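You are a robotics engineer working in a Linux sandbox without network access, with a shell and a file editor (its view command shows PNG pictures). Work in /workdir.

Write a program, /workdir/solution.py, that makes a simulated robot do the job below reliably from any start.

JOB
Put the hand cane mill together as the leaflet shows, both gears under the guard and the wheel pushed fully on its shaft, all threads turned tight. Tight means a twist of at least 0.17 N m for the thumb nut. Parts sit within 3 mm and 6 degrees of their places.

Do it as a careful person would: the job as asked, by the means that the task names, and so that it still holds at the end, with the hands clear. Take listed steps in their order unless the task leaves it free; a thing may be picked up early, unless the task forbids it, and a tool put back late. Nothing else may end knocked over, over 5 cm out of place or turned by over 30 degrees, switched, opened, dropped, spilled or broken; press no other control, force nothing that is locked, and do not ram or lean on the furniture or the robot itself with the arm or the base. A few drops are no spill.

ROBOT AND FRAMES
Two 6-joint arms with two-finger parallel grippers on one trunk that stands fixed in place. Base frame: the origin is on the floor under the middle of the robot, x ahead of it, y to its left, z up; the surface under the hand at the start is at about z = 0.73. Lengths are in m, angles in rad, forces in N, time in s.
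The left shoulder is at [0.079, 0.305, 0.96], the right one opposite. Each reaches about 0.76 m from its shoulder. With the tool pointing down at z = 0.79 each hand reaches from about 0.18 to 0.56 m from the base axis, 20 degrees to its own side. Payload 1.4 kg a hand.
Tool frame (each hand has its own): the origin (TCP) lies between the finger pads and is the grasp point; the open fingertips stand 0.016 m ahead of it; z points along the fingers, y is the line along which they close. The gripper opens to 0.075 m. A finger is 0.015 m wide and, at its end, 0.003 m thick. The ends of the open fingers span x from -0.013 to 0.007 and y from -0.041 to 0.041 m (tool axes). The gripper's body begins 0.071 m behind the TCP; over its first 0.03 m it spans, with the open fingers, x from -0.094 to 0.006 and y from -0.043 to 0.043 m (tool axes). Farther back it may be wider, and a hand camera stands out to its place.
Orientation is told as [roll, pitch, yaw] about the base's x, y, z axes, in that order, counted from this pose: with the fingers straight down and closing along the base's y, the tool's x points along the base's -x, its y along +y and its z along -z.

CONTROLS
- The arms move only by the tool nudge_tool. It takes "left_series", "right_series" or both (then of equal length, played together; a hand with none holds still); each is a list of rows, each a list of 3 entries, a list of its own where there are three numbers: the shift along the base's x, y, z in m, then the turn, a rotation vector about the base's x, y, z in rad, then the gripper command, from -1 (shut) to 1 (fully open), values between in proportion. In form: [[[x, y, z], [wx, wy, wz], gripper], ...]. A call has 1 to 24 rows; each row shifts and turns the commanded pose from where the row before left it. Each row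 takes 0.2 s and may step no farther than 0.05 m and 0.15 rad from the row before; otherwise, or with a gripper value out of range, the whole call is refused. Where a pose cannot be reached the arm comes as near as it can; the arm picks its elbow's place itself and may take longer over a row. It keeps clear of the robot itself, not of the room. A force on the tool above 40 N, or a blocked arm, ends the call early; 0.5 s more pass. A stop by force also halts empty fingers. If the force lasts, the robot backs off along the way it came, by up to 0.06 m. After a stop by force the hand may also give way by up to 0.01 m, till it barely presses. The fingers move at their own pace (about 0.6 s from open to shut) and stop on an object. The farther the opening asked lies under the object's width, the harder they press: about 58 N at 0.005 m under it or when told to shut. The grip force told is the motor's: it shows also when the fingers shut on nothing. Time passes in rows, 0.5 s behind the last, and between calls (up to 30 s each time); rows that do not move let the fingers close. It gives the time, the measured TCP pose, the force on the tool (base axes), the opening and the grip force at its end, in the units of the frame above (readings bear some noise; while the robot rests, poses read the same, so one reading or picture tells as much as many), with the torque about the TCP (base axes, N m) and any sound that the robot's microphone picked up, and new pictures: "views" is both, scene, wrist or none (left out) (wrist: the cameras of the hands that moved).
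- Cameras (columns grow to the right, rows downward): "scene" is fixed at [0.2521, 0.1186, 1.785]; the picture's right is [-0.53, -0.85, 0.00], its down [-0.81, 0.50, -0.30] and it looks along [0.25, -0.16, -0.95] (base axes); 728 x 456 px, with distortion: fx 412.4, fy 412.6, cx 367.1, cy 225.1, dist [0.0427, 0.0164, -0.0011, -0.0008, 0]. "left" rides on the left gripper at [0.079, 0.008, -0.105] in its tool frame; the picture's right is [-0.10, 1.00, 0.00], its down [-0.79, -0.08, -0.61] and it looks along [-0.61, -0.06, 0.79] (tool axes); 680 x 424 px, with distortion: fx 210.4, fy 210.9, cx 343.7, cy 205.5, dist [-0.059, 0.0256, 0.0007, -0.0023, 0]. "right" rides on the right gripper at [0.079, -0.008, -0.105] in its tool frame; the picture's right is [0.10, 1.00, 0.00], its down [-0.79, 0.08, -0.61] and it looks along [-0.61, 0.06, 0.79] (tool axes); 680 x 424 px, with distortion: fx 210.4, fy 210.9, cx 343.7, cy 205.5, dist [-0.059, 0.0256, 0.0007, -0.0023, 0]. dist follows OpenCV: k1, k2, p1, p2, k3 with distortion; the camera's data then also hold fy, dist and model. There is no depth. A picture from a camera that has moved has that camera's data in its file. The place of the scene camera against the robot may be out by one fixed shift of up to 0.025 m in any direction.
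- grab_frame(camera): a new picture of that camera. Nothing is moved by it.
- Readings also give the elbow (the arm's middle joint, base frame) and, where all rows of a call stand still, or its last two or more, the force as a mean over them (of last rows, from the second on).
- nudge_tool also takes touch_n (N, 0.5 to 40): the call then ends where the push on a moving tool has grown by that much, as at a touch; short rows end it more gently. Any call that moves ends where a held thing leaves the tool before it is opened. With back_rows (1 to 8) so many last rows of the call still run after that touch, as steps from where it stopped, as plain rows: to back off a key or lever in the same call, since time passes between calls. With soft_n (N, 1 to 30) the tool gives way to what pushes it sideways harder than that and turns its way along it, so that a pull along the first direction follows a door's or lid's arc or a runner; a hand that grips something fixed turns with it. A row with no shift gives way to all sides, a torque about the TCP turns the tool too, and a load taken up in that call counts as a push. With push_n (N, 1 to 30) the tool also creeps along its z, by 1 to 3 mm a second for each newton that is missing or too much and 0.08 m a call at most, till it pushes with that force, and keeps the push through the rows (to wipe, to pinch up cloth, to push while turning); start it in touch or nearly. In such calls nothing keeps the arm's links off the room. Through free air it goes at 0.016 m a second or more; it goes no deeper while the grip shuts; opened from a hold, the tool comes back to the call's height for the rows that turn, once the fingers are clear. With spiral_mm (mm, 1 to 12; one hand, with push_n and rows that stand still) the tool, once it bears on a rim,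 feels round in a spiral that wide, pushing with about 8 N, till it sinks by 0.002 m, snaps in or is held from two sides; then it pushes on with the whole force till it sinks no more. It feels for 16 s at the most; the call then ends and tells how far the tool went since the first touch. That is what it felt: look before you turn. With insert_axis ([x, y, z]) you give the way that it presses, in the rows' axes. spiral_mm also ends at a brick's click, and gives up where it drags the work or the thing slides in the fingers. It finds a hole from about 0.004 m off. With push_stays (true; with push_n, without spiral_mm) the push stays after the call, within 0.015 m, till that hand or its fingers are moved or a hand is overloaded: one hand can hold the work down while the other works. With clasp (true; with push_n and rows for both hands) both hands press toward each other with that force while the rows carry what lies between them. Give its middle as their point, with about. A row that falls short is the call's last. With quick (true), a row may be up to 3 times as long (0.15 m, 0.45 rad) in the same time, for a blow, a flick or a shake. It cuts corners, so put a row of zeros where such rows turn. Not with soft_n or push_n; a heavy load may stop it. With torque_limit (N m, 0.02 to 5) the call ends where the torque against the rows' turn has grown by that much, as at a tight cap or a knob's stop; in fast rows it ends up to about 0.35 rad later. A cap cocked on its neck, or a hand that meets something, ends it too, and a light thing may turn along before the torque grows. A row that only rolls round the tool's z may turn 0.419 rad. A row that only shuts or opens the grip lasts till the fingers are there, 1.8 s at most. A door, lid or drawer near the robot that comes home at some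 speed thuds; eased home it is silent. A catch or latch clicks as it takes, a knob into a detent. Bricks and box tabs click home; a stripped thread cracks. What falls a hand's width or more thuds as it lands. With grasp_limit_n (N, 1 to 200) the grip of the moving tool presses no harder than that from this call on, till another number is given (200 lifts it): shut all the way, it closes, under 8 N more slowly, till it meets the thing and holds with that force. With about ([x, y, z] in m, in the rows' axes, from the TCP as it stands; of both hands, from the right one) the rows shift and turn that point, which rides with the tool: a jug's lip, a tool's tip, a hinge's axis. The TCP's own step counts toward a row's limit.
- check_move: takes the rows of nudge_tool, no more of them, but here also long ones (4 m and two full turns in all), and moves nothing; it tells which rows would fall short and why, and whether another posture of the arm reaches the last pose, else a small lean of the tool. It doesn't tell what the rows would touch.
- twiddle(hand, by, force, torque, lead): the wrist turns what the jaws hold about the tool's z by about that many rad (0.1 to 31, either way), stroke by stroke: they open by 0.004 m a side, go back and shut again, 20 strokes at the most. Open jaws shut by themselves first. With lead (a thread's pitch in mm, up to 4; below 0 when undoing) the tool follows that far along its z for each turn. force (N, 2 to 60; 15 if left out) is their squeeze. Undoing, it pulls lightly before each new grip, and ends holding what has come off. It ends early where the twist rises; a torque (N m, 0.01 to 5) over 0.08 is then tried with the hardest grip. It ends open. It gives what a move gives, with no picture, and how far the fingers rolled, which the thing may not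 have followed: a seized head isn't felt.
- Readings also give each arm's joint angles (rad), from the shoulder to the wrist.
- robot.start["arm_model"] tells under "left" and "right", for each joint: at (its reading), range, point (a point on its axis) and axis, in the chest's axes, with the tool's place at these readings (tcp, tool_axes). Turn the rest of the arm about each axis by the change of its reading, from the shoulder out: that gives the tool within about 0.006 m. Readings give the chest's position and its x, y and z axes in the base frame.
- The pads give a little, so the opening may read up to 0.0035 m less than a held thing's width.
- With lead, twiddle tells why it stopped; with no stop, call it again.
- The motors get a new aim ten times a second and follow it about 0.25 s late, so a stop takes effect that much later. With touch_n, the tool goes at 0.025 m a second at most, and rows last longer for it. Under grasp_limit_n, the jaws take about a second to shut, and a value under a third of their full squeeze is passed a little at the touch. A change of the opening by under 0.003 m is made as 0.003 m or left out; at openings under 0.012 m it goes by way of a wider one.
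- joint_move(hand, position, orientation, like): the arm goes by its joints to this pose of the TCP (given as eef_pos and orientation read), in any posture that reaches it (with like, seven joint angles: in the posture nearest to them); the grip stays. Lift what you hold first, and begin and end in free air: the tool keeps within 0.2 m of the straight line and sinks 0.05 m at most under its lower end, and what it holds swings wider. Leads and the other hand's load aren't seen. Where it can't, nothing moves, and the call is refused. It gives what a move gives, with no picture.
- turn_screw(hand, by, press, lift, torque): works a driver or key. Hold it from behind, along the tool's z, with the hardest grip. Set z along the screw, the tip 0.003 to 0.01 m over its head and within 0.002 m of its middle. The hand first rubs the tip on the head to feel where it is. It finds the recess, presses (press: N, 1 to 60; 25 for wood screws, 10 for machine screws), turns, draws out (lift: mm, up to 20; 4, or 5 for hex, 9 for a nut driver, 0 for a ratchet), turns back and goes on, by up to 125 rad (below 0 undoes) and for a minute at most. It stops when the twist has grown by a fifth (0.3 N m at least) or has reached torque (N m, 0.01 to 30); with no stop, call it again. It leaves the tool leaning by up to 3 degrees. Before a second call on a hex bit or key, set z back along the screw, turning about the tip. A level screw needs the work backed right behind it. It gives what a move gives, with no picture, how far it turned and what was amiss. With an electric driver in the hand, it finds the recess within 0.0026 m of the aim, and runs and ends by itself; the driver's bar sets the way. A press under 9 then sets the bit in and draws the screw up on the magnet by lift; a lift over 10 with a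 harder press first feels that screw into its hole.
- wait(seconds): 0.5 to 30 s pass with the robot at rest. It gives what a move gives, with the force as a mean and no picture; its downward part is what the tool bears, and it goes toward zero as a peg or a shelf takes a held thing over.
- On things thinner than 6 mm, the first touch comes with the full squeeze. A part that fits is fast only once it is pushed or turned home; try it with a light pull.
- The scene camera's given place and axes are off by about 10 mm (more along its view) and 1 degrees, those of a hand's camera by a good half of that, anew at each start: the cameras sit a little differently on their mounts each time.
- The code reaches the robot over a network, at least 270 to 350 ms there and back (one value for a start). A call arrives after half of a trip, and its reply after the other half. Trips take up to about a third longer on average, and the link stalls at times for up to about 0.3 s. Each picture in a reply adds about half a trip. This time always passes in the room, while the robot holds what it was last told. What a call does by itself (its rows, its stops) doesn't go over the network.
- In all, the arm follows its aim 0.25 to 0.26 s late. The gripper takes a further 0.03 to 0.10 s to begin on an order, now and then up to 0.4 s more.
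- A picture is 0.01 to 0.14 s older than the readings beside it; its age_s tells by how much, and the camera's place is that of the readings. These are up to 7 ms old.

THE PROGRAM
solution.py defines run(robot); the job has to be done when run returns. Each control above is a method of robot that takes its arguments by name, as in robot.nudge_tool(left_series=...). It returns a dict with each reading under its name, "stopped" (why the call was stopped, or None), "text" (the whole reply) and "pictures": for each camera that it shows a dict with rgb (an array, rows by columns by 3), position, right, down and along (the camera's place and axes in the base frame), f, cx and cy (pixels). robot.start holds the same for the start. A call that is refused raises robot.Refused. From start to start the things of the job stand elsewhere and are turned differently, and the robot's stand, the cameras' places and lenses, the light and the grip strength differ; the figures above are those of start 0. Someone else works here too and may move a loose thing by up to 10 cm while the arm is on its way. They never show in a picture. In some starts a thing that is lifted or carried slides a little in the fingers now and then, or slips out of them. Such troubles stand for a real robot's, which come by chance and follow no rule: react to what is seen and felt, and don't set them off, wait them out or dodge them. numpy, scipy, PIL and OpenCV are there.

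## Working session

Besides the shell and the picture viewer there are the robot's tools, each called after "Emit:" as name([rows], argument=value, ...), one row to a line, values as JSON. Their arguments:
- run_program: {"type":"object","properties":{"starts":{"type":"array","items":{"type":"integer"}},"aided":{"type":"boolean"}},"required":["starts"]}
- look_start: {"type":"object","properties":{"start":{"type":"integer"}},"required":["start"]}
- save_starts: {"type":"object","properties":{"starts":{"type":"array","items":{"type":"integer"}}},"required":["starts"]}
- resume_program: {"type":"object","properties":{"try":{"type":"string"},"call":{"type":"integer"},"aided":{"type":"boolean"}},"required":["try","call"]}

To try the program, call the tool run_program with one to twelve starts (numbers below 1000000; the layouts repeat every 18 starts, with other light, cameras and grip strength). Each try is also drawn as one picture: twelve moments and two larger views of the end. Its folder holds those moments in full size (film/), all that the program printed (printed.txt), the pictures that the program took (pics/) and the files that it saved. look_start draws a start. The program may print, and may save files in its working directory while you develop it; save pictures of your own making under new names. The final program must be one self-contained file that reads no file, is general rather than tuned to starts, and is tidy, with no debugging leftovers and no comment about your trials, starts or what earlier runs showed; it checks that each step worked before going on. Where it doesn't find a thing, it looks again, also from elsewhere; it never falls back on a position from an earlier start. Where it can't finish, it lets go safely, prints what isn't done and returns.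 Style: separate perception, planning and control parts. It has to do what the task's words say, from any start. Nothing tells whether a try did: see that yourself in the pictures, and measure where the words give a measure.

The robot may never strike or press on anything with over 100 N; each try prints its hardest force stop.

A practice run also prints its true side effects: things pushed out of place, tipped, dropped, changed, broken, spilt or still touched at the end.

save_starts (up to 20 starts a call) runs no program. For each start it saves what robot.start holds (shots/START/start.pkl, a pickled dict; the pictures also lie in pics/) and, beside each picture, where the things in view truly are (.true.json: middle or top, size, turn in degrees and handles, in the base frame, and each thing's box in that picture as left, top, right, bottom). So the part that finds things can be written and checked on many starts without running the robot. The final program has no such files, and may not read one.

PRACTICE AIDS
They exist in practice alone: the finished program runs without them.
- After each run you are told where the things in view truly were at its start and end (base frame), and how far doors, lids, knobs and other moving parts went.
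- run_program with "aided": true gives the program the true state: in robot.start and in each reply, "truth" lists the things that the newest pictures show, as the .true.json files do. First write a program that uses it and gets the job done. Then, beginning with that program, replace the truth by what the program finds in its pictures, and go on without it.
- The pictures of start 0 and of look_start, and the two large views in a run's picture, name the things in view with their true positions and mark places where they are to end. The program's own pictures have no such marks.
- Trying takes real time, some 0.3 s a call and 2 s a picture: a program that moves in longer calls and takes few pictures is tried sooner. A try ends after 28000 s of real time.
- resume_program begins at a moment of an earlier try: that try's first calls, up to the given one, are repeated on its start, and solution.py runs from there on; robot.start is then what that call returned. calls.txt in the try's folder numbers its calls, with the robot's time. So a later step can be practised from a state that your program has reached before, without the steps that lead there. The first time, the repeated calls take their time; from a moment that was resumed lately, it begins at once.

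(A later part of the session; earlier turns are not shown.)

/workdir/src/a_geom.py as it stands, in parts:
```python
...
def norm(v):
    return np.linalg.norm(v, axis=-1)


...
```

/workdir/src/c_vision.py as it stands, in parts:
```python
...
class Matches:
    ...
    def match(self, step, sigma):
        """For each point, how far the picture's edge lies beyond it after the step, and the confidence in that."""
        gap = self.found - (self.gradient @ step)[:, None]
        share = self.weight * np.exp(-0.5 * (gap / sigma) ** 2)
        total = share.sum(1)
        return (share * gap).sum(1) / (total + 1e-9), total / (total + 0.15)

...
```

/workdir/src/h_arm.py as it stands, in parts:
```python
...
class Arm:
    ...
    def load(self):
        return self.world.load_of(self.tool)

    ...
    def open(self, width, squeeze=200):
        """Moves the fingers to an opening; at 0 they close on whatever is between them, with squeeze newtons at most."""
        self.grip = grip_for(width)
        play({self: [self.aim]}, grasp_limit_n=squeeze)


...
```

```bash
cd /workdir; python - <<'E'
import re,glob
for f in sorted(glob.glob('runs/029_*/log.txt')):
    L=open(f).read().split('\n');out=[]
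    for i,l in enumerate(L):
        if re.match(r'\d+ +tighten',l):
            j=i+1
            while not re.match(r'\d+ +(= |TROUBLE tighten)',L[j]): j+=1
            if 'True' in L[j]:
                tz=[float(x.split('tz')[1]) for x in L[i:j] if ' tz ' in x]
                out.append(tz[-10:-2])
    print(f.split('/')[1],*out)
E
awk '$1>=1186 && $1<=1216' runs/029_start23/log.txt | cut -c1-170;  awk '$1>=1452 && $1<=1472' runs/029_start23/log.txt | cut -c1-170
```

```text
029_start22 [0.01, 0.0, 0.04, 0.07, 0.15, 0.16, 0.32, 0.37] [0.06, 0.07, 0.04, 0.1, 0.2, 0.26, 0.33, 0.38]
029_start23 [0.02, 0.07, 0.06, 0.18, 0.25, 0.29, 0.39, 0.55] [0.03, 0.07, 0.01, 0.02, 0.05, 0.11, 0.36, 0.39]
029_start25 [0.07, 0.09, 0.05, 0.09, 0.22, 0.31, 0.4, 0.35] [0.0, 0.03, 0.06, 0.06, 0.13, 0.31, 0.4, 0.38]
029_start26 [0.04, -0.04, 0.02, 0.01, -0.03, -0.01, 0.37, 0.5] [0.02, 0.03, 0.09, 0.21, 0.27, 0.29, 0.41, 0.51]
029_start27 [0.04, 0.0, 0.06, 0.17, 0.22, 0.26, 0.34, 0.44] [0.07, 0.04, 0.02, 0.09, 0.24, 0.33, 0.3, 0.39]
029_start28 [-0.01, 0.05, 0.01, 0.08, 0.21, 0.3, 0.34, 0.58] [0.04, 0.05, 0.02, 0.07, 0.24, 0.27, 0.43, 0.49]
029_start30 [0.0, 0.08, 0.05, 0.04, 0.08, 0.26, 0.33, 0.39] [0.03, 0.06, 0.08, 0.04, 0.15, 0.29, 0.33, 0.45]
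029_start34 [0.03, 0.09, 0.04, 0.03, 0.07, 0.12, 0.43, 0.49] [0.06, 0.04, 0.03, 0.08, 0.3, 0.3, 0.37, 0.49]
029_start37 [0.01, -0.03, 0.0, 0.0, -0.02, 0.1, 0.52, 0.57] [0.18, 0.22, 0.29, 0.29, 0.31, 0.22, 0.32, 0.48]
1186      look left fra0:70/170 lon15:59/59 top16:61/300 sho7:74/37 rig2:64/459 jui8:75/97 thu14:74/92 *thu6:73/55
1187       > l 2 p [289.8 108.9 911.2] lag [-0.4 -0.3  0.5] [-0.3 -0.3  0. ] F [-0.2 -0.2  2.2] w 23.2 tz 0.03
1188       > l 2 p [289.4 108.2 907.1] lag [-0.   0.4  0. ] [-0.2 -0.3  0.2] F [-0.8 -1.   0.9] w 23.2 tz -0.03
1189       > l 2 p [289.1 108.2 905.2] lag [ 0.2  0.4 -0.9] [ 0.  -0.3  0.2] F [ 0.8 -1.9  5.9] w 23.2 tz 0.01
1190       > l 2 p [289.2 108.4 904.6] lag [ 0.1  0.2 -3.2] [-0.1 -0.3  0.2] F [-0.1 -1.1 12.4] w 23.2 tz 0.00
1191     look left fra0:68/169 lon15:61/56 top16:59/321 sho7:62/42 rig2:64/462 jui8:74/104 thu14:72/94 *thu6:72/54
1191     let_go left frame0 [   6.1    3.3 1000. ]
1192       > l 2 p [289.2 107.7 905.2] lag [-0.   0.2 -0.4] [-0.2  0.2 -0. ] F [-1.2  1.   2.6] w 23.2 tz 0.02
1192      withdraw left [   6.1    3.3 1000. ]
1193        > l 1 p [289.1 108.  904.4] lag [ 0.1 -0.1  0.4] [-0.2  0.2 -0. ] F [ 0.  -0.3  1.8] w 37.2 tz -0.01
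1194        > l 7 p [290.5 106.6 943.5] lag [-1.1  1.3  1.7] [ 0.1 -0.   0.1] F [ 0.9  0.9 -1.2] w 37.2 tz 0.02
1194   get_free
1194   finish thumb_nut6 thumb nut
1194    examine thumb_nut6 thumb nut
1195     look left fra0:71/175 lon15:61/58 top16:68/205 sho7:73/32 rig2:66/458 jui8:75/85 thu14:73/80 han17:54/54 *thu6:80/46
1195    OFF [ 0.2 -0.6  5.2] 0.2
1195    tighten thumb_nut6 thumb nut
1196      > l 1 p [290.1 107.1 943.5] lag [-0.9  0.9  1.4] [-0.1  0.   0.1] F [-0.8  0.3 -0.5] w 40.0 tz -0.03
1198      > l 29 p [296.  107.5 937.2] lag [-6.   1.7 -3.3] [-0.4  0.1  0.5] F [ 0.9 -0.8  0.8] w 40.0 tz -0.01
1199     look left fra0:59/247 lef1:55/123 lon15:59/87 top16:60/205 sho7:61/54 jui8:75/81 fee10:54/57 rig2:48/262 han17:63/314 thu14:77/47 *thu6:75/49
1200      > l 6 p [298.2 105.6 922.1] lag [ -8.    3.6 -14. ] [0.9 0.7 0.1] F [ 3.3  5.  24.4] w 40.0 tz -0.11
1201      > l 5 p [297.1 106.2 920.5] lag [ -6.9   3.1 -12.2] [0.7 0.4 0. ] F [ 3.2  5.  25. ] w 40.0 tz -0.12
1201     TROUBLE tighten the left arm has not got where it was sent
1201    TROUBLE finish the left arm has not got where it was sent
1201   recover 
1201   get_free
1202     > l 3 p [303.1 102.7 924.4] lag [-6.   3.4 -3.9] [-0.1 -0.2  0. ] F [-0.9 -0.5  0.5] w 40.0 tz 0.02
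1203     > l 6 p [309.2  99.1 934.3] lag [-6.1  3.7 -4.2] [ 0.2  0.4 -0. ] F [-2.5  1.4 -0.3] w 40.0 tz -0.02
1204     > l 3 p [308.8  99.8 939.1] lag [-5.7  2.9 -3.1] [ 0.1  0.1 -0. ] F [ 0.2  0.  -0.9] w 40.0 tz 0.02
1205     > l 3 p [309.7  99.4 944.7] lag [-6.7  3.4 -3. ] [ 0.1  0.1 -0. ] F [-0.1  0.7 -0.7] w 40.0 tz 0.03
1206     > l 3 p [310.   99.2 951.2] lag [-6.9  3.5 -3.6] [ 0.1  0.2 -0. ] F [-1.  -0.3 -1.3] w 40.0 tz -0.02
1207     > l 3 p [309.7  99.1 956. ] lag [-6.7  3.6 -2.6] [ 0.1  0.1 -0. ] F [-0.3 -0.1 -1.2] w 40.0 tz -0.05
1208     > l 3 p [309.2  99.1 962.8] lag [-6.1  3.7 -3.5] [0.1 0.1 0. ] F [ 0.5  0.3 -1.4] w 40.0 tz 0.01
1209    look left *fra0:57/240 lef1:53/198 lon15:57/75 top16:61/201 sho7:58/36 jui8:76/79 fee10:60/67 thu6:76/41 rig2:47/220 thu14:75/45 han17:60/125
1209   finish thumb_nut6 thumb nut
1209    examine thumb_nut6 thumb nut
1210     look left fra0:58/232 lef1:52/200 lon15:61/80 top16:60/203 sho7:56/38 jui8:72/80 fee10:59/66 rig2:43/220 thu14:74/44 han17:64/124 *thu6:75/42
1210    OFF [-0.1 -0.1  6. ] 0.5
1210    tighten thumb_nut6 thumb nut
1211      > l 1 p [310.2 100.2 962.9] lag [-6.2  3.8 -3.7] [0.1 0.1 0. ] F [ 0.9 -0.1 -1.1] w 40.0 tz -0.02
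1212      > l 3 p [297.3 107.7 938.1] lag [-7.1  1.6 -3.5] [-0.7  0.2 -0.2] F [ 2.  -1.5  0.3] w 40.0 tz 0.02
1213     look left fra0:61/247 lef1:55/133 lon15:68/84 top16:66/208 sho7:55/55 jui8:76/81 fee10:57/60 rig2:55/239 han17:63/301 thu14:77/48 *thu6:79/49
1214      > l 6 p [297.8 105.9 921.3] lag [ -7.4   3.4 -12.8] [0.7 0.7 0.3] F [ 2.   5.1 24. ] w 40.0 tz -0.07
1215      > l 5 p [297.8 106.3 921.3] lag [ -7.5   3.  -12.8] [0.8 0.5 0.1] F [ 1.3  3.5 23.6] w 40.0 tz -0.06
1215     TROUBLE tighten the left arm has not got where it was sent
1215    TROUBLE finish the left arm has not got where it was sent
1215   recover 
1215   get_free
1216     > l 5 p [302.2 103.8 926. ] lag [-4.3  2.5 -4.7] [-0.2 -0.3  0.1] F [-1.6  1.4 -1.7] w 40.0 tz 0.00
1452      > l 6 p [300.8 101.7 918.5] lag [-10.3   7.2  -9.9] [1.  0.7 0.3] F [ 0.7  4.2 24.7] w 40.0 tz -0.08
1453      > l 5 p [300.3 101.5 918.1] lag [-9.9  7.5 -9.4] [0.9 0.5 0.2] F [ 4.2  5.1 27.3] w 40.0 tz -0.12
1453     TROUBLE tighten the left arm has not got where it was sent
1453    TROUBLE finish the left arm has not got where it was sent
1453   recover 
1453   get_free
1454     > l 5 p [303.8  99.4 922.6] lag [-3.4  2.  -4.5] [-0.7 -1.   0.2] F [-0.2  5.1 14.1] w 40.3 tz -0.04
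1455     > l 6 p [313.8  93.2 928.4] lag [-10.    6.2  -0.1] [0.2 0.3 0.2] F [-1.3  1.7 -1.3] w 40.0 tz 0.01
1456     > l 3 p [313.4  93.7 932.4] lag [-9.6  5.8  1.8] [0.  0.1 0. ] F [-0.1  0.2 -1. ] w 40.0 tz 0.00
1457     > l 3 p [314.3  92.5 938.1] lag [-10.5   6.9   2. ] [0.1 0.2 0.2] F [-0.7  0.4 -1.6] w 40.0 tz 0.02
1458     > l 3 p [314.1  93.2 943.3] lag [-10.4   6.3   2.6] [0.1 0.  0.1] F [ 0.4  1.  -0.7] w 40.0 tz 0.03
1459     > l 3 p [314.7  93.3 949.2] lag [-10.9   6.1   2.5] [0.  0.1 0.1] F [-0.2 -0.5 -0.7] w 40.0 tz -0.01
1460     > l 6 p [315.4  91.9 955.7] lag [-11.6   7.6   1.8] [0.2 0.3 0.1] F [ 2.  -1.4  0.1] w 40.0 tz -0.02
1461    look left *fra0:58/237 lef1:50/174 lon15:67/78 top16:56/195 sho7:66/35 jui8:76/81 rig2:40/235 fee10:58/57 thu6:77/42 thu14:77/45 han17:66/123
1461   finish thumb_nut6 thumb nut
1461    examine thumb_nut6 thumb nut
1462     look left fra0:61/227 lef1:54/173 lon15:66/79 top16:58/194 sho7:62/34 jui8:78/79 rig2:41/235 fee10:58/60 thu14:78/44 han17:65/123 *thu6:78/44
1462    OFF [-0.2  0.5  6.3] 1.2
1462    tighten thumb_nut6 thumb nut
1463      > l 1 p [316.3  93.2 955.7] lag [-11.5   7.6   1.8] [0.2 0.3 0.3] F [ 2.  -1.2  0.2] w 40.0 tz -0.03
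1464      > l 3 p [301.4 102.4 933.1] lag [-10.9   6.6   1.7] [-0.6  0.3  0.1] F [0.8 0.  1. ] w 40.0 tz 0.01
1465      > l 2 p [291.  109.5 934.5] lag [-0.6 -0.7  0.3] [ 0.2  0.  -0.2] F [ 1.6 -0.7  1.2] w 40.0 tz 0.00
1466     look left fra0:61/257 lef1:55/128 lon15:56/77 top16:61/208 sho7:57/52 jui8:75/77 dou4:47/20 fee10:58/57 rig2:48/258 han17:66/304 thu14:75/45 *thu6:78/52
1467      > l 6 p [290.7 108.4 909.6] lag [-0.4  0.5 -0.8] [ 0.5 -0.  -0.1] F [-1.5  0.2 -1. ] w 40.0 tz 0.02
1468      > l 5 p [289.8 109.2 910.3] lag [ 0.5 -0.3 -1.4] [ 0.3 -0.2 -0.1] F [ 1.  -0.4  0.2] w 40.0 tz -0.01
1469      > l 5 p [289.5 108.9 909.7] lag [ 0.8 -0.  -0.9] [0.2 0.3 0.1] F [-0.8  0.   0.1] w 40.0 tz -0.02
1470      > l 1 p [290.4 108.4 909.1] lag [-0.6  0.5  0.2] [ 0.3  0.3 -0.1] F [ 1.8 -0.8  4.5] w 24.2 tz -0.08
1472      > l 27 p [290.  107.5 908.8] lag [ 0.4  1.4 -0.4] [ 0.  -0.1 -0.5] F [ 1.5 -2.3  1.8] w 23.9 tz 0.03
```

```bash
cd /workdir; grep -n -A22 "^def twisting_pose" src/g_planner.py; grep -n -A12 "^def hovering" src/g_planner.py; grep TROUBLE runs/029_start22/log.txt; for a in "26 804" "37 857"; do set -- $a; grep -E "^$2 " runs/029_start$1/log.txt | cut -c1-420; awk -v c=$2 '$1>=c-4 && $1<c' runs/029_start$1/log.txt | cut -c1-150; done
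```

```text
591:def twisting_pose(arms, point):
592-    """The arm and its attitude, pointing straight down with its pads at the point, that leave the wrist most room to roll."""
593-    tools = pose(point + PAD, turns(Z, np.arange(0, 360, 5) * DEG) @ TOOL_DOWN)
594-    postures = [arm.chain.solve(tools) for arm in arms]
595-    costs = np.array([4 * ramp(arm.chain.room(q).min(1), 25 * DEG, 0) ** 2 + 3 * abs(q[:, 5]) + 0.2 * norm(q - arm.tool.q)
596-                      for arm, q in zip(arms, postures)])
597-    a, k = np.unravel_index(np.nanargmin(costs), costs.shape)
598-    return arms[a], tools[k, :3, :3]
599-
600-
601-def hovering(chain, T):
602-    """A pose over one that points down. It leans outward, as the wrist may not bend any further."""
603-    outward = unit((T - chain.mount)[:3, 3] * (1, 1, 0))
604-    return pose(T[:3, 3] + 26 * MM * Z, turns(np.cross(outward, Z), 9 * DEG) @ T[:3, :3])
601:def hovering(chain, T):
602-    """A pose over one that points down. It leans outward, as the wrist may not bend any further."""
603-    outward = unit((T - chain.mount)[:3, 3] * (1, 1, 0))
604-    return pose(T[:3, 3] + 26 * MM * Z, turns(np.cross(outward, Z), 9 * DEG) @ T[:3, :3])
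375     TROUBLE insert the left arm has not got where it was sent
375    TROUBLE deliver the left arm has not got where it was sent
804     !! nudge_tool None ["right hand out of reach, approached as far as the arm can: row 1 (row 1: the arm can't take that pose from this posture; short by 0.0 m and 0.052 rad)"] 
804      > r 1 p [401.7 -63.4 902.7] lag [-0. -0. -0.] [-0.  0.  0.] F [-0.8 -0.3 -0.1] w 39.9 tz 0.01
804     TROUBLE tighten a move ended early (out of reach)
804    TROUBLE finish a move ended early (out of reach)
804   recover 
804   get_free
804   finish thumb_nut14 thumb nut
804    examine thumb_nut14 thumb nut
800      > r 6 p [400.7 -62.3 903.1] lag [ 0.  -1.1 -0.3] [ 0.2 -0.2 -1.3] F [4.1 1.3 1.7] w 23.0 tz 0.08
801      > r 6 p [400.7 -63.2 902.8] lag [ 0.  -0.2 -0.1] [ 0.2 -0.4 -1.9] F [-5.6 -3.5 -0.5] w 23.0 tz 0.11
802      > r 6 p [401.1 -63.4 902.8] lag [-0.5 -0.  -0.2] [ 0.  -0.  -3.1] F [4.5 1.6 2.7] w 23.0 tz 0.32
803      > r 2 p [401.7 -63.7 903. ] lag [-1.1  0.3 -0.4] [-0.  -0.2 -3.4] F [3.2 2.4 1. ] w 23.0 tz 0.40
857     !! nudge_tool None ["left hand out of reach, approached as far as the arm can: row 1 (row 1: the arm can't take that pose from this posture; short by 0.0 m and 0.052 rad)"] 
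857      > l 1 p [401.9  70.  903.1] lag [-0.  0. -0.] [ 0.  0. -0.] F [ 0.2  0.5 -0.3] w 39.6 tz 0.02
857     TROUBLE tighten a move ended early (out of reach)
857    TROUBLE finish a move ended early (out of reach)
857   recover 
857   get_free
857   finish thumb_nut14 thumb nut
857    examine thumb_nut14 thumb nut
853      > l 6 p [402.   69.4 903.1] lag [ 0.4  2.1 -0.6] [ 0.3 -0.3 -1.8] F [-2.2  1.8  1.8] w 23.2 tz 0.13
854      > l 6 p [401.4  69.6 903.1] lag [ 1.1  2.  -0.7] [ 0.3 -0.  -2.5] F [ 3.3 -3.   4.7] w 23.2 tz 0.30
855      > l 2 p [401.5  69.7 903. ] lag [ 1.   1.9 -0.5] [ 0.4  0.1 -3.1] F [ 3.6 -2.8  5.6] w 23.2 tz 0.43
856      > l 2 p [401.5  70.1 902.8] lag [ 1.   1.5 -0.3] [ 0.3  0.1 -3.5] F [ 2.4 -1.9  5.7] w 23.6 tz 0.49
```

```bash
cd /workdir; sed -n 148,205p src/i_skills.py; sed -n '1196,1199p' runs/029_start23/calls.txt | cut -c1-300; python - <<'E'
import pickle,numpy as np
np.set_printoptions(precision=3,suppress=True,linewidth=200)
d=pickle.load(open('runs/029_start23/log.pkl','rb'))
for r in d['rows']:
    if 1194<=r['call']<=1200 and r['kind']=='nudge_tool':
        rp=r['reply'];s=r['args']['left_series']
        print(r['call'],len(s),np.sum([x[0] for x in s],0)*1e3,np.array(rp['left_eef_pos'])*1e3,np.degrees(rp['left_joint angles']),[k for k in rp if 'left' not in k and 'right' not in k])
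print([ (j['range']) for j in d['start']['arm_model']['left']['joints']] if 'joints' in d['start']['arm_model']['left'] else d['start']['arm_model']['left'].keys())
E
```

```text
    def watch(self, arm):
        """Looks at the thing in the hand, which may have slid or slipped out."""
        body = arm.load
        if arm.emptied:
            raise Trouble(f'the {body.kind.name} has slipped out')
        if body.lost:
            return
        body.loosen(scatter(0.08, 0.1))
        found = self.look(arm.side, {body: slips(body)}).get(body, NO_FIT)
        if found.count >= 20 and not credible(found):
            wider = [scatter((s, 3, s), (6, a, 6), body.local[:3, :3]) for s in (6, 12) for a in (15, 35)]
            found = self.world.measure(arm.side, self.shot.picture, body, wider)
        if found.count >= 20 and found.score < 0.3:
            body.lost = True
            raise Trouble(f'the {body.kind.name} is not in the hand as it was')


# ======================================================================================
# Control: picking, placing, pushing and turning
# ======================================================================================
class Worker(Looker):
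    """The hands' skills. Each checks its result and raises Trouble if it has not worked."""

    def close_on(self, body, leg):
        """Brings the hand to a grasp, looking as it comes nearer, and closes the fingers."""
        arm = leg.arm
        openings = [min(ajar(leg.width) + more * MM, FULL_OPENING) for more in (14, 7, 0)]
        opening, out = way_out(arm.chain, free_space(self.world, arm.tool), body.pose @ leg.grasp, openings)
        arm.open(opening)
        arm.travel(shifted(body.pose @ leg.grasp, out))
        self.spot(arm, body)
        arm.settle(shifted(body.pose @ leg.grasp, out), unit(out), 2 * MM)
        outside = arm.tool.pose
        try:
            for share in (0.45, 0.0):
                arm.glide([shifted(body.pose @ leg.grasp, share * out + 2 * MM * unit(out))])
                if norm(arm.lag()) > 5.5 * MM:
                    raise Trouble(f'the fingers met something on their way to the {body.kind.name}')
                arm.learn(0.5)
                self.spot(arm, body)
            arm.settle(body.pose @ leg.grasp, unit(out), 0.9 * MM, PAD, tries=3)
            arm.open(0)
            if arm.tool.opening < 0.8 * MM or abs(arm.tool.opening - leg.width + 0.7 * MM) > 3.2 * MM and not leg.slanted:
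                arm.open(opening)
                raise Trouble(f'the fingers did not close well on the {body.kind.name}')
        except Trouble:
            arm.glide([outside])
            raise

    def withdraw(self, arm, back=Z):
        """Opens the fingers and draws the hand out into the free air."""
        T = arm.tool.pose
        openings = [min(ajar(arm.tool.opening) + more * MM, FULL_OPENING) for more in (7, 0)]
        opening, out = way_out(arm.chain, free_space(self.world, arm.tool), T, openings, back)
        arm.open(opening)
        if arm.miss(T) > 2 * MM:
            arm.learn(1.0)
            arm.glide([T])
1196 2342.5 s nudge_tool
1197 2348.3 s nudge_tool
1198 2350.2 s nudge_tool
1199 2350.5 s grab_frame
1194 7 [ 0.749 -0.44  40.136] [289.6 102.4 944.6] [ 48.701   7.105   0.    105.023  67.093  89.381 -82.621] ['stopped', 'clock', 'chest position', 'chest axes', 'truth']
1196 1 [0. 0. 0.] [289.4 102.8 944.9] [ 48.816   7.105   0.    104.909  67.208  89.611 -82.506] ['stopped', 'clock', 'chest position', 'chest axes', 'truth']
1197 24 [-11.824   2.723  -6.197] [278.2 105.7 938. ] [ 33.002   0.      0.    114.477  56.723  88.923  68.984] ['stopped', 'clock', 'chest position', 'chest axes', 'truth']
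1198 5 [19.543 -2.039  2.046] [296.6 104.5 939.3] [ 30.596  -1.203   0.    116.196  55.29   88.694  90.699] ['stopped', 'clock', 'chest position', 'chest axes', 'truth']
1200 6 [  0.794  -0.491 -26.671] [299.4 102.1 923.3] [ 31.112   6.704   0.    110.695  60.275  89.381  91.788] ['stopped', 'clock', 'chest position', 'chest axes', 'truth']
dict_keys(['at', 'range', 'point', 'axis', 'slides', 'tcp', 'tool_axes'])
```

```bash
cd /workdir; cat > tmp/lags.py <<'E'
import re,glob,sys,numpy as np
np.set_printoptions(precision=1,suppress=True,linewidth=200)
allv=[]
for f in sorted(glob.glob(sys.argv[1]+'/log.txt')):
    out={'l':[],'r':[]}
    for l in open(f):
        m=re.match(r'(\d+) +> (\w) (\d+) p \[(.*?)\] lag \[(.*?)\] \[(.*?)\] F \[(.*?)\] w (\S+)',l)
        if m and int(m[3])>=20 and int(m[3]) not in (27,31):
            lag=np.array(m[5].split(),float);out[m[2]].append((int(m[1]),np.linalg.norm(lag),lag))
    for s in 'lr':
        v=np.array([x[1] for x in out[s]]);allv+=list(v)
        print(f.split('/')[-2],s,len(v),np.percentile(v,[50,75,90,100]))
    if len(sys.argv)>2: print(*[(c,l) for c,n,l in out[sys.argv[2]]])
print(np.percentile(allv,[25,50,75,90,97]))
E
python tmp/lags.py 'runs/029_*'; python tmp/lags.py 'runs/029_start23' l | sed 's/array//g;s/  */ /g' | cut -c1-2600; sed -n 1,200p src/d_chain.py | grep -n -A14 "def adjust\|def tool\|def __init__"
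```

```text
029_start22 l 21 [2.  2.3 2.9 8.2]
029_start22 r 19 [1.6 1.9 2.3 2.8]
029_start23 l 26 [3.7 5.2 6.8 7.8]
029_start23 r 29 [2.3 2.8 3.3 3.8]
029_start25 l 28 [4.2 6.5 8.  8.8]
029_start25 r 19 [2.9 3.6 4.1 5. ]
029_start26 l 21 [3.2 3.8 4.1 4.7]
029_start26 r 19 [1.9 2.4 2.9 4.4]
029_start27 l 21 [3.6 4.3 5.2 6. ]
029_start27 r 14 [2.5 3.5 4.5 5.1]
029_start28 l 24 [3.5 4.3 5.4 6. ]
029_start28 r 18 [4.4 5.8 6.5 7.2]
029_start30 l 24 [ 2.6  4.7  7.2 13.5]
029_start30 r 26 [4.1 6.8 8.1 8.4]
029_start34 l 23 [2.9 5.7 7.2 9.1]
029_start34 r 19 [1.4 2.  2.5 3.5]
029_start37 l 19 [2.4 3.1 3.6 5. ]
029_start37 r 15 [3.5 4.4 5.5 5.9]
[1.8 2.7 4.  6.  7.8]
029_start23 l 26 [3.7 5.2 6.8 7.8]
029_start23 r 29 [2.3 2.8 3.3 3.8]
(23, ([ 1.4, -1. , -1.3])) (27, ([ 3.2, -0. , 0.3])) (65, ([ 2.3, -2.8, 0.5])) (68, ([ 1.8, -0.4, -1.7])) (113, ([ 0.1, -1.3, -0.2])) (192, ([ 0.8, 1. , -2.3])) (207, ([-0.2, -0.9, -0.4])) (371, ([ 0.2, -0.7, -2.5])) (385, ([-1.5, -0.6, -2.8])) (476, ([ 0.4, -0.4, -3.9])) (499, ([-1.1, 0.9, -3.4])) (505, ([-0. , 0. , -3.7])) (510, ([-1.2, 1.6, -2.8])) (641, ([ 1.6, 1.1, -3.7])) (669, ([-0.1, -0.2, -3.3])) (777, ([ 0.1, 0.1, -4.2])) (815, ([-0.6, -1.3, -2.8])) (929, ([-1.7, 1. , -5.2])) (971, ([-2. , 2.5, -4.4])) (1168, ([-4.9, 2.5, -5.6])) (1198, ([-6. , 1.7, -3.3])) (1642, ([ 0.1, -4.5, -0.3])) (1657, ([-3.5, -3.4, -0. ])) (1670, ([-1.7, -5. , 0. ])) (1864, ([-0.8, -6.2, -2.1])) (1868, ([-0.3, -7. , -0.6]))
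[2.2 2.8 3.7 5.4 7. ]
11:    def __init__(self, model, chest):
12-        self.mirrored = model['axis'][0][2] > 0
13-        at, points = self.posture(model['at']), np.array(model['point'])[self.JOINTS]
14-        self.limits = np.sort([self.posture(limits) for limits in np.transpose(model['range'])], axis=0)
15-        self.base = self.mount = chest @ pose(np.r_[points[0, :2], points[1, 2]])
16-        self.shoulder = norm(points[1, :2] - points[0, :2])
17-        self.upper, self.fore = norm(points[2] - points[1]), norm(points[3] - points[2])
18-        outward = turns(Z, -at[0]) @ X
19-        forearm = points[3] - points[2]
20-        self.kink = at[1] + at[2] - np.arctan2(forearm @ outward, forearm[2])
21-        pitch = at[1:4].sum()
22-        down = outward * np.sin(pitch) + Z * np.cos(pitch)
23-        self.drop = (points[4] - points[3]) @ down
24-        self.tcp = np.array(model['tool_axes']) @ (model['tcp'] - points[3] - self.drop * down)
25-        self.limits[0, 2] = self.kink + 10 * DEG
--
29:    def adjust(self, offsets):
30-        """Allows for joints that are off their readings. The readings give the tool's place rightly in the gauge posture."""
31-        self.low, self.high = self.limits + offsets
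32-        self.shift = (self.tool(self.gauge) - self.tool(self.gauge + offsets))[:3, 3]
33-        self.base = shifted(self.mount, self.shift)
34-
35-    def posture(self, readings):
36-        """The joint angles, counted alike for both arms."""
37-        q = np.array(readings)[self.JOINTS]
38-        return q * [-1, 1, 1, 1, -1, -1] + [0, 0, 0, 0, np.pi, 0] if self.mirrored else q
39-
40-    def links(self, q):
41-        """Poses of the upper arm, the forearm, the wrist and the tool; q may be an array of postures."""
42-        q = np.moveaxis(q, -1, 0)
43-        T = self.base @ pose(R=turns(Z, -q[0])) @ pose(X * self.shoulder, turns(Y, q[1]))
--
49:    def tool(self, q):
50-        return self.links(q)[3]
51-
52-    def solve(self, T):
53-        """The joint angles for tool poses; NaN where the arm is too short."""
54-        T = inv(self.base) @ T
55-        wrist = T[..., :3, 3] - T[..., :3, :3] @ self.tcp
56-        azimuth = np.arctan2(wrist[..., 1], wrist[..., 0])
57-        R = turns(Z, -azimuth) @ T[..., :3, :3]
58-        pitch = np.arctan2(R[..., 0, 2], R[..., 2, 2]) % (2 * np.pi)
59-        out = norm(wrist[..., :2]) - self.shoulder - self.drop * np.sin(pitch)
60-        up = wrist[..., 2] - self.drop * np.cos(pitch)
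61-        cosine = (out ** 2 + up ** 2 - self.upper ** 2 - self.fore ** 2) / (2 * self.upper * self.fore)
62-        bend = np.arccos(np.where(abs(cosine) <= 1, cosine, np.nan))
63-        lift = np.arctan2(out, up) - np.arctan2(self.fore * np.sin(bend), self.upper + self.fore * np.cos(bend))
```

```bash
cd /workdir; awk '$1>=368 && $1<=392' runs/029_start22/log.txt | grep -v MOVED | cut -c1-175; echo; awk '$1>=144 && $1<=196' runs/029_start25/log.txt | grep -v MOVED | cut -c1-150
```

```text
368       > l 5 p [489.3 449.4 783.4] lag [0.2 0.1 0.8] [-0.   0.1  0.1] F [-1.4 -0.8  0.3] w 43.7 tz -0.02
369      look left lef1:69/377 gea9:63/23 hal5:67/135 fee10:69/92 thu6:82/85 rig2:75/125 han17:68/112 *dou4:72/163
370       > l 5 p [490.2 449.9 782.3] lag [-0.6 -0.3 -0.2] [0.3 0.  0. ] F [-0.5 -0.4  0.7] w 43.7 tz -0.02
371       > l 1 p [490.  450.3 781.9] lag [-0.  -0.5  0.3] [-0.1  0.1 -0. ] F [1.7 0.6 3.9] w 22.6 tz -0.01
372      > l 6 p [489.6 450.2 791.5] lag [ 0.5 -0.   3.8] [ 0.1 -0.5 -0. ] F [-0.2  0.  -4. ] w 22.6 tz 0.01
373      > l 6 p [489.1 450.1 820.5] lag [1.  0.1 1.5] [-0.1  0.2 -0.1] F [ 0.5  0.  -4. ] w 22.6 tz 0.01
374     look left lef1:67/437 gea9:63/31 hal5:61/117 fee10:64/102 thu6:80/73 han17:67/147 rig2:78/156 *dou4:72/153
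374   get_free
374   deliver left double bearing 
374    insert left double bearing 
375      > l 22 p [298.8 134.6 935. ] lag [ 6.  -2.8 -4.8] [ 0.2 -1.   0.3] F [-2.9  2.5  8.4] w 22.6 tz -0.03
375     TROUBLE insert the left arm has not got where it was sent
375    TROUBLE deliver the left arm has not got where it was sent
375   recover 
375   get_free
376     > l 2 p [298.1 134.6 936.1] lag [ 0.7  0.1 -1.1] [0.2 0.1 0.1] F [ 0.6 -1.9 -2. ] w 22.6 tz 0.04
377     > l 3 p [297.7 134.7 941.4] lag [ 0.3 -0.1  0.5] [-0.  0. -0.] F [ 1.8 -0.9 -2.2] w 22.6 tz -0.03
378     > l 3 p [297.2 135.1 946.9] lag [ 0.8 -0.6  0.8] [-0.  0. -0.] F [-0.1 -0.3 -3. ] w 22.6 tz -0.02
379     > l 3 p [297.5 135.  952.7] lag [ 0.5 -0.5  0.9] [-0.  0. -0.] F [ 0.   0.2 -3.3] w 22.6 tz 0.01
380     > l 3 p [297.3 135.  958.8] lag [ 0.7 -0.5  0.6] [-0.  0. -0.] F [-0.5  0.2 -3.4] w 22.6 tz 0.00
381     > l 3 p [298.  134.4 965. ] lag [0.  0.1 0.2] [0.1 0.1 0. ] F [ 0.  0. -3.] w 22.6 tz -0.02
382     > l 3 p [297.8 134.7 970.2] lag [ 0.3 -0.2  0.9] [-0.  0. -0.] F [-0.2 -0.3 -3. ] w 22.6 tz 0.01
383    look left *fra0:66/355 lef1:65/125 sho7:58/113 rig2:64/329 dou4:76/151 jui8:71/128 lon15:71/139 han17:70/249 dou12:53/62 hal3:35/24 fee10:71/51
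383   deliver left double bearing 
383    set_down left 
384      > l 18 p [338.4 489.2 812.1] lag [ 2.1 -0.7 -1.1] [ 0.1  0.1 -0.2] F [-0.5 -0.4 -1.7] w 22.6 tz 0.01
385     look left lef1:67/445 hal5:65/113 thu6:75/41 *dou4:73/152
386      > l 6 p [338.7 489.4 784.2] lag [ 1.9 -0.8 -2.2] [ 0.1  0.1 -0.1] F [-0.1  0.4 -0.4] w 22.6 tz 0.01
387      > l 5 p [338.6 489.4 783.4] lag [ 2.  -0.8 -1.4] [ 0.1 -0.  -0. ] F [ 0.5  0.4 -1.5] w 22.6 tz -0.01
388      > l 5 p [340.2 488.6 781.3] lag [0.3 0.  0.7] [ 0.2 -0.   0.1] F [-0.7 -1.7 -1.9] w 22.6 tz 0.04
389      > l 2 p [340.7 488.8 779.3] lag [-0.2 -0.2 -0.8] [ 0.1 -0.   0.1] F [-0.1 -0.3 -1.1] w 22.6 tz -0.04
390      > l 2 p [341.  488.6 776.2] lag [-0.5  0.  -1.2] [-0.2 -0.   0.2] F [0.7 2.4 4.9] w 22.6 tz -0.03
391      > l 2 p [340.8 488.5 775.3] lag [-0.3  0.1 -3.8] [-0.1 -0.2  0.2] F [-3.  -0.6 10.4] w 22.6 tz 0.01
391     let_go left
392       > l 2 p [341.1 488.6 776.1] lag [-0.3 -0.1 -0.8] [-0.  0. -0.] F [-1.7  0.7  2.3] w 22.6 tz -0.02
392      withdraw left [   0.    0. 1000.]

144     look left fra0:67/260 lef1:55/196 sho7:71/29 hal5:66/39 gea9:71/32 thu6:80/40 *jui8:73/495
145      > l 3 p [384.5 134.9 771.4] lag [ 0.6 -1.1  2.3] [-0.3  0.  -0.2] F [ 1.6  0.4 -1.1] w 40.3 tz -0.05
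146     look left fra0:64/270 lef1:55/185 sho7:71/28 hal5:71/39 gea9:66/30 thu6:78/44 *jui8:74/495
147      > l 2 p [383.6 133.2 771.7] lag [ 0.5 -0.4  2. ] [-0.3  0.1 -0.1] F [ 2.2 -0.6 -1. ] w 40.3 tz -0.02
148     look left fra0:64/279 lef1:57/181 sho7:70/28 hal5:68/40 gea9:70/30 thu6:78/40 *jui8:76/491
149      > l 7 p [393.6 144.8 809.5] lag [ 0.3 -0.3  0.9] [ 0.2 -0.2 -0.4] F [ 0.4  0.  -2. ] w 40.3 tz 0.00
149    examine juice_pan8 juice pan
150     look left fra0:69/331 lef1:59/131 sho7:44/45 gea9:71/39 thu6:85/23 *jui8:75/371
150     inspect [343.6  88.5 757.3] 0.08  
151       > l 16 p [278.6 432.1 969.8] lag [-0.4 -0.5 -0.2] [ 0.3 -0.  -0.6] F [ 2.   1.2 -0.1] w 40.3 tz 0.03
152       > r 1 p [ 274.4 -433.1  967.1] lag [-0.9 -0.2 -0.6] [-0.2  0.1 -0.2] F [ 1.5 -0.2  0.5] w 74.9 tz -0.05
154       > r 27 p [311.2  61.7 861.2] lag [ 0.2 -0.2 -0.1] [-0.1 -0.   0.1] F [-0.9 -3.2 -0.7] w 74.9 tz 0.05
155      look right fra0:69/370 lef1:66/311 gea9:66/191 sho7:67/34 fee10:68/75 hal3:49/26 *jui8:73/228
155    OFF [-1.9  0.   1.7] 1.4
155    push juice_pan8 0.001019 [-1.9 49.  30.3] [   -0. -1000.    -0.] [1000.    0.    0.] 0.04
157      > r 29 p [ 273.  -434.3  967.9] lag [ 0.9  1.  -1.4] [ 0.1 -0.1 -0.5] F [-0.1 -0.3  0.8] w 74.9 tz 0.02
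158      > l 1 p [278.3 432.  969.9] lag [-0.1 -0.4 -0.3] [ 0.3 -0.1 -0.6] F [ 0.   0.6 -0.1] w 40.3 tz 0.05
159      > l 16 p [395.5 148.8 809.8] lag [ 1.1 -0.2 -0.7] [-0.4  0.2  0.1] F [-3.1  0.5  1.6] w 40.3 tz 0.00
160     look left fra0:66/364 lef1:69/223 jui8:75/293 hal5:59/26 gea9:69/30 thu6:83/46
161      > l 6 p [390.5 142.9 789. ] lag [-0.7 -1.9 -1.6] [-0.6  0.3  0.1] F [0.6 0.4 1.6] w 40.3 tz -0.04
162     look left fra0:64/331 lef1:63/210 jui8:75/368 hal5:72/63 thu6:82/44
163      > l 3 p [385.9 136.7 774.5] lag [-0.6 -0.8 -1.6] [-0.4 -0.1  0.2] F [-1.9 -0.1  1.1] w 40.3 tz 0.00
164      > l 5 p [384.8 137.5 773.7] lag [ 0.5 -1.6 -0.8] [-0.3 -0.1  0.1] F [ 1.7  0.  -1.5] w 40.3 tz -0.03
165      > l 5 p [385.2 135.9 773.5] lag [ 0.1 -0.  -0.6] [ 0.1 -0.  -0.1] F [0.2 0.9 1. ] w 40.3 tz -0.02
166      > l 3 p [385.  131.5 770.8] lag [-3.9 -0.3  2.6] [ 0.   1.  -0.1] F [ 4.2  1.1 -1.8] w 40.3 tz 0.00
167     look left fra0:67/274 lef1:53/178 dou4:67/82 fee10:60/72 hal5:73/70 *jui8:75/462
168      > l 8 p [398.9 147.9 806.6] lag [ 0.1  1.  -0. ] [ 0.2 -0.4 -0.4] F [ 0.2 -0.3  0. ] w 40.3 tz 0.00
168    examine juice_pan8 juice pan
169     look left fra0:67/347 lef1:68/217 hal3:61/24 hal5:64/47 gea9:64/28 thu6:82/47 *jui8:77/301
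169     inspect [342.4  87.2 756.1] 0.08  
170       > l 1 p [397.7 146.4 807.7] lag [ 0.6  0.8 -0.7] [ 0.3 -0.4 -0.4] F [ 1.7 -0.2 -0.6] w 74.9 tz 0.00
172       > l 25 p [320.2  51.1 862.8] lag [ 1.2 -0.1 -2.9] [ 0.2 -0.3 -0.4] F [-1.4  0.9  0.4] w 74.9 tz -0.01
173      look left fra0:64/423 rig2:61/227 lef1:60/362 lon15:68/39 gea9:70/121 sho7:61/137 fee10:53/86 top16:61/29 dou4:62/107 dou12:57/87 hal3:49/51 
173    OFF [-1.7 -1.6  1. ] 1.2
173    push juice_pan8 0.001592 [ -1.7 -50.6  29.6] [   0. 1000.    0.] [1000.    0.    0.] 0.04
174      > l 1 p [320.2  53.8 860.6] lag [ 1.6 -0.7 -2.2] [ 0.  -0.2 -0.3] F [ 0.8 -0.4  1.4] w 39.9 tz 0.03
175      > l 17 p [301.4  42.2 869.5] lag [ 0.  -1.3 -0.2] [-0.3  0.2 -0.5] F [ 1.  -1.2  0. ] w 39.9 tz 0.02
176     look left fra0:63/422 rig2:54/410 jui8:75/233 lon15:47/140 dou12:68/108 hal11:70/80 hal13:66/62 thu14:74/44
177      > l 8 p [302.   42.1 815.4] lag [-0.8 -1.2 -3.7] [-0.2  0.  -0.4] F [-0.7  2.2  0.2] w 39.9 tz 0.03
178     look left fra0:66/377 jui8:80/306 rig2:48/392 hal11:68/106 dou12:71/130 hal13:67/56
179      > l 7 p [302.2  41.7 779. ] lag [-1.  -0.8 -5.6] [-0.5  0.7 -0.1] F [-1.1  0.1  5.4] w 39.9 tz 0.01
180      > l 5 p [302.6  42.6 778.9] lag [-1.4 -1.7 -5.5] [-0.6  0.9 -0. ] F [-1.7 -2.8  5.4] w 39.9 tz 0.03
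181      > l 5 p [302.4  42.3 777.8] lag [-1.2 -1.4 -4.4] [-0.5  0.8 -0. ] F [-2.1 -1.1  8.8] w 39.9 tz 0.01
182      > l 5 p [303.   42.4 777.2] lag [-1.7 -1.7 -3.7] [-1.   0.7  0.1] F [-3.1 -1.2 12.1] w 39.9 tz 0.02
182     TROUBLE push the hand meets something beside the juice pan
182    TROUBLE finish the hand meets something beside the juice pan
182   recover 
182   get_free
183     > l 2 p [303.4  42.8 777.7] lag [-0.5 -0.2 -0.4] [-0.3  0.4  0.1] F [-2.2 -1.2 10.4] w 39.9 tz 0.06
184     > l 3 p [303.6  42.5 779.4] lag [-0.3  0.5  4.2] [-0.  -0.3  0. ] F [0.3 1.  0.8] w 39.9 tz -0.01
185     > l 3 p [301.4  41.  781.5] lag [1.8 2.2 7.9] [ 0.5 -0.9 -0. ] F [-0.7  0.  -1.2] w 39.9 tz 0.05
186     > l 3 p [301.9  41.2 787.1] lag [1.3 2.  8.1] [ 0.6 -1.  -0.2] F [ 0.  -1.3 -1.6] w 39.9 tz 0.02
187     > l 3 p [302.1  40.6 792.6] lag [1.1 2.6 8.4] [ 0.7 -1.  -0.1] F [ 0.9 -0.5 -1.1] w 39.9 tz -0.01
188     > l 3 p [302.4  39.9 798.1] lag [0.8 3.3 8.7] [ 0.7 -1.1 -0.1] F [ 0.9  0.  -1.3] w 39.9 tz 0.02
189     > l 3 p [301.8  40.3 804.8] lag [1.4 2.9 7.8] [ 0.8 -1.1 -0. ] F [ 0.1 -1.1 -1.6] w 39.9 tz -0.01
190    look left *fra0:70/359 jui8:74/334 rig2:50/341 hal11:71/120 dou12:73/83
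190   finish juice_pan8 juice pan
190    examine juice_pan8 juice pan
191     look left fra0:69/352 rig2:52/339 hal11:73/123 dou12:74/83 *jui8:78/329
191    OFF [-1.5 -0.8  1.4] 1.1
191    = True
191  TRUTH jui[-1  1 26]t0 F[0.345, 0.087]-42.0
191  CHECKPOINT 1 call 191 t 384 cpu 64
191  install half bearing
191   get_free
191   fetch half_bearing11 half bearing 
191    route R 2.1
191    pick half_bearing11 right w23 g[  0.  -13.5  10.8] z[  0  74 -67] seat 
193      > l 39 p [278.  434.4 970.8] lag [ 0.3 -2.9 -1.5] [-0.2 -0.1  0.3] F [-1.  -1.  -0.6] w 39.9 tz -0.03
193     close_on half_bearing11 right w23 g[  0.  -13.5  10.8] z[  0  74 -67] seat
194       > r 1 p [ 274.4 -434.6  967.7] lag [ 0.2  0.9 -0.8] [-0.  -0.1 -0.2] F [-0.8  1.6 -0.9] w 43.9 tz 0.01
195       > r 19 p [ 428.6 -187.9  799.8] lag [-0.1  0.2 -0.5] [ 0.1 -0.4 -0.4] F [-0.4 -0.8  0.9] w 43.9 tz 0.07
196      look right rig2:72/305 lon15:67/181 dou12:62/236 han17:59/48 top16:75/24 lef1:76/177 gea9:61/143 hal13:74/159 fee10:68/124 thu14:79/70 *hal11
```

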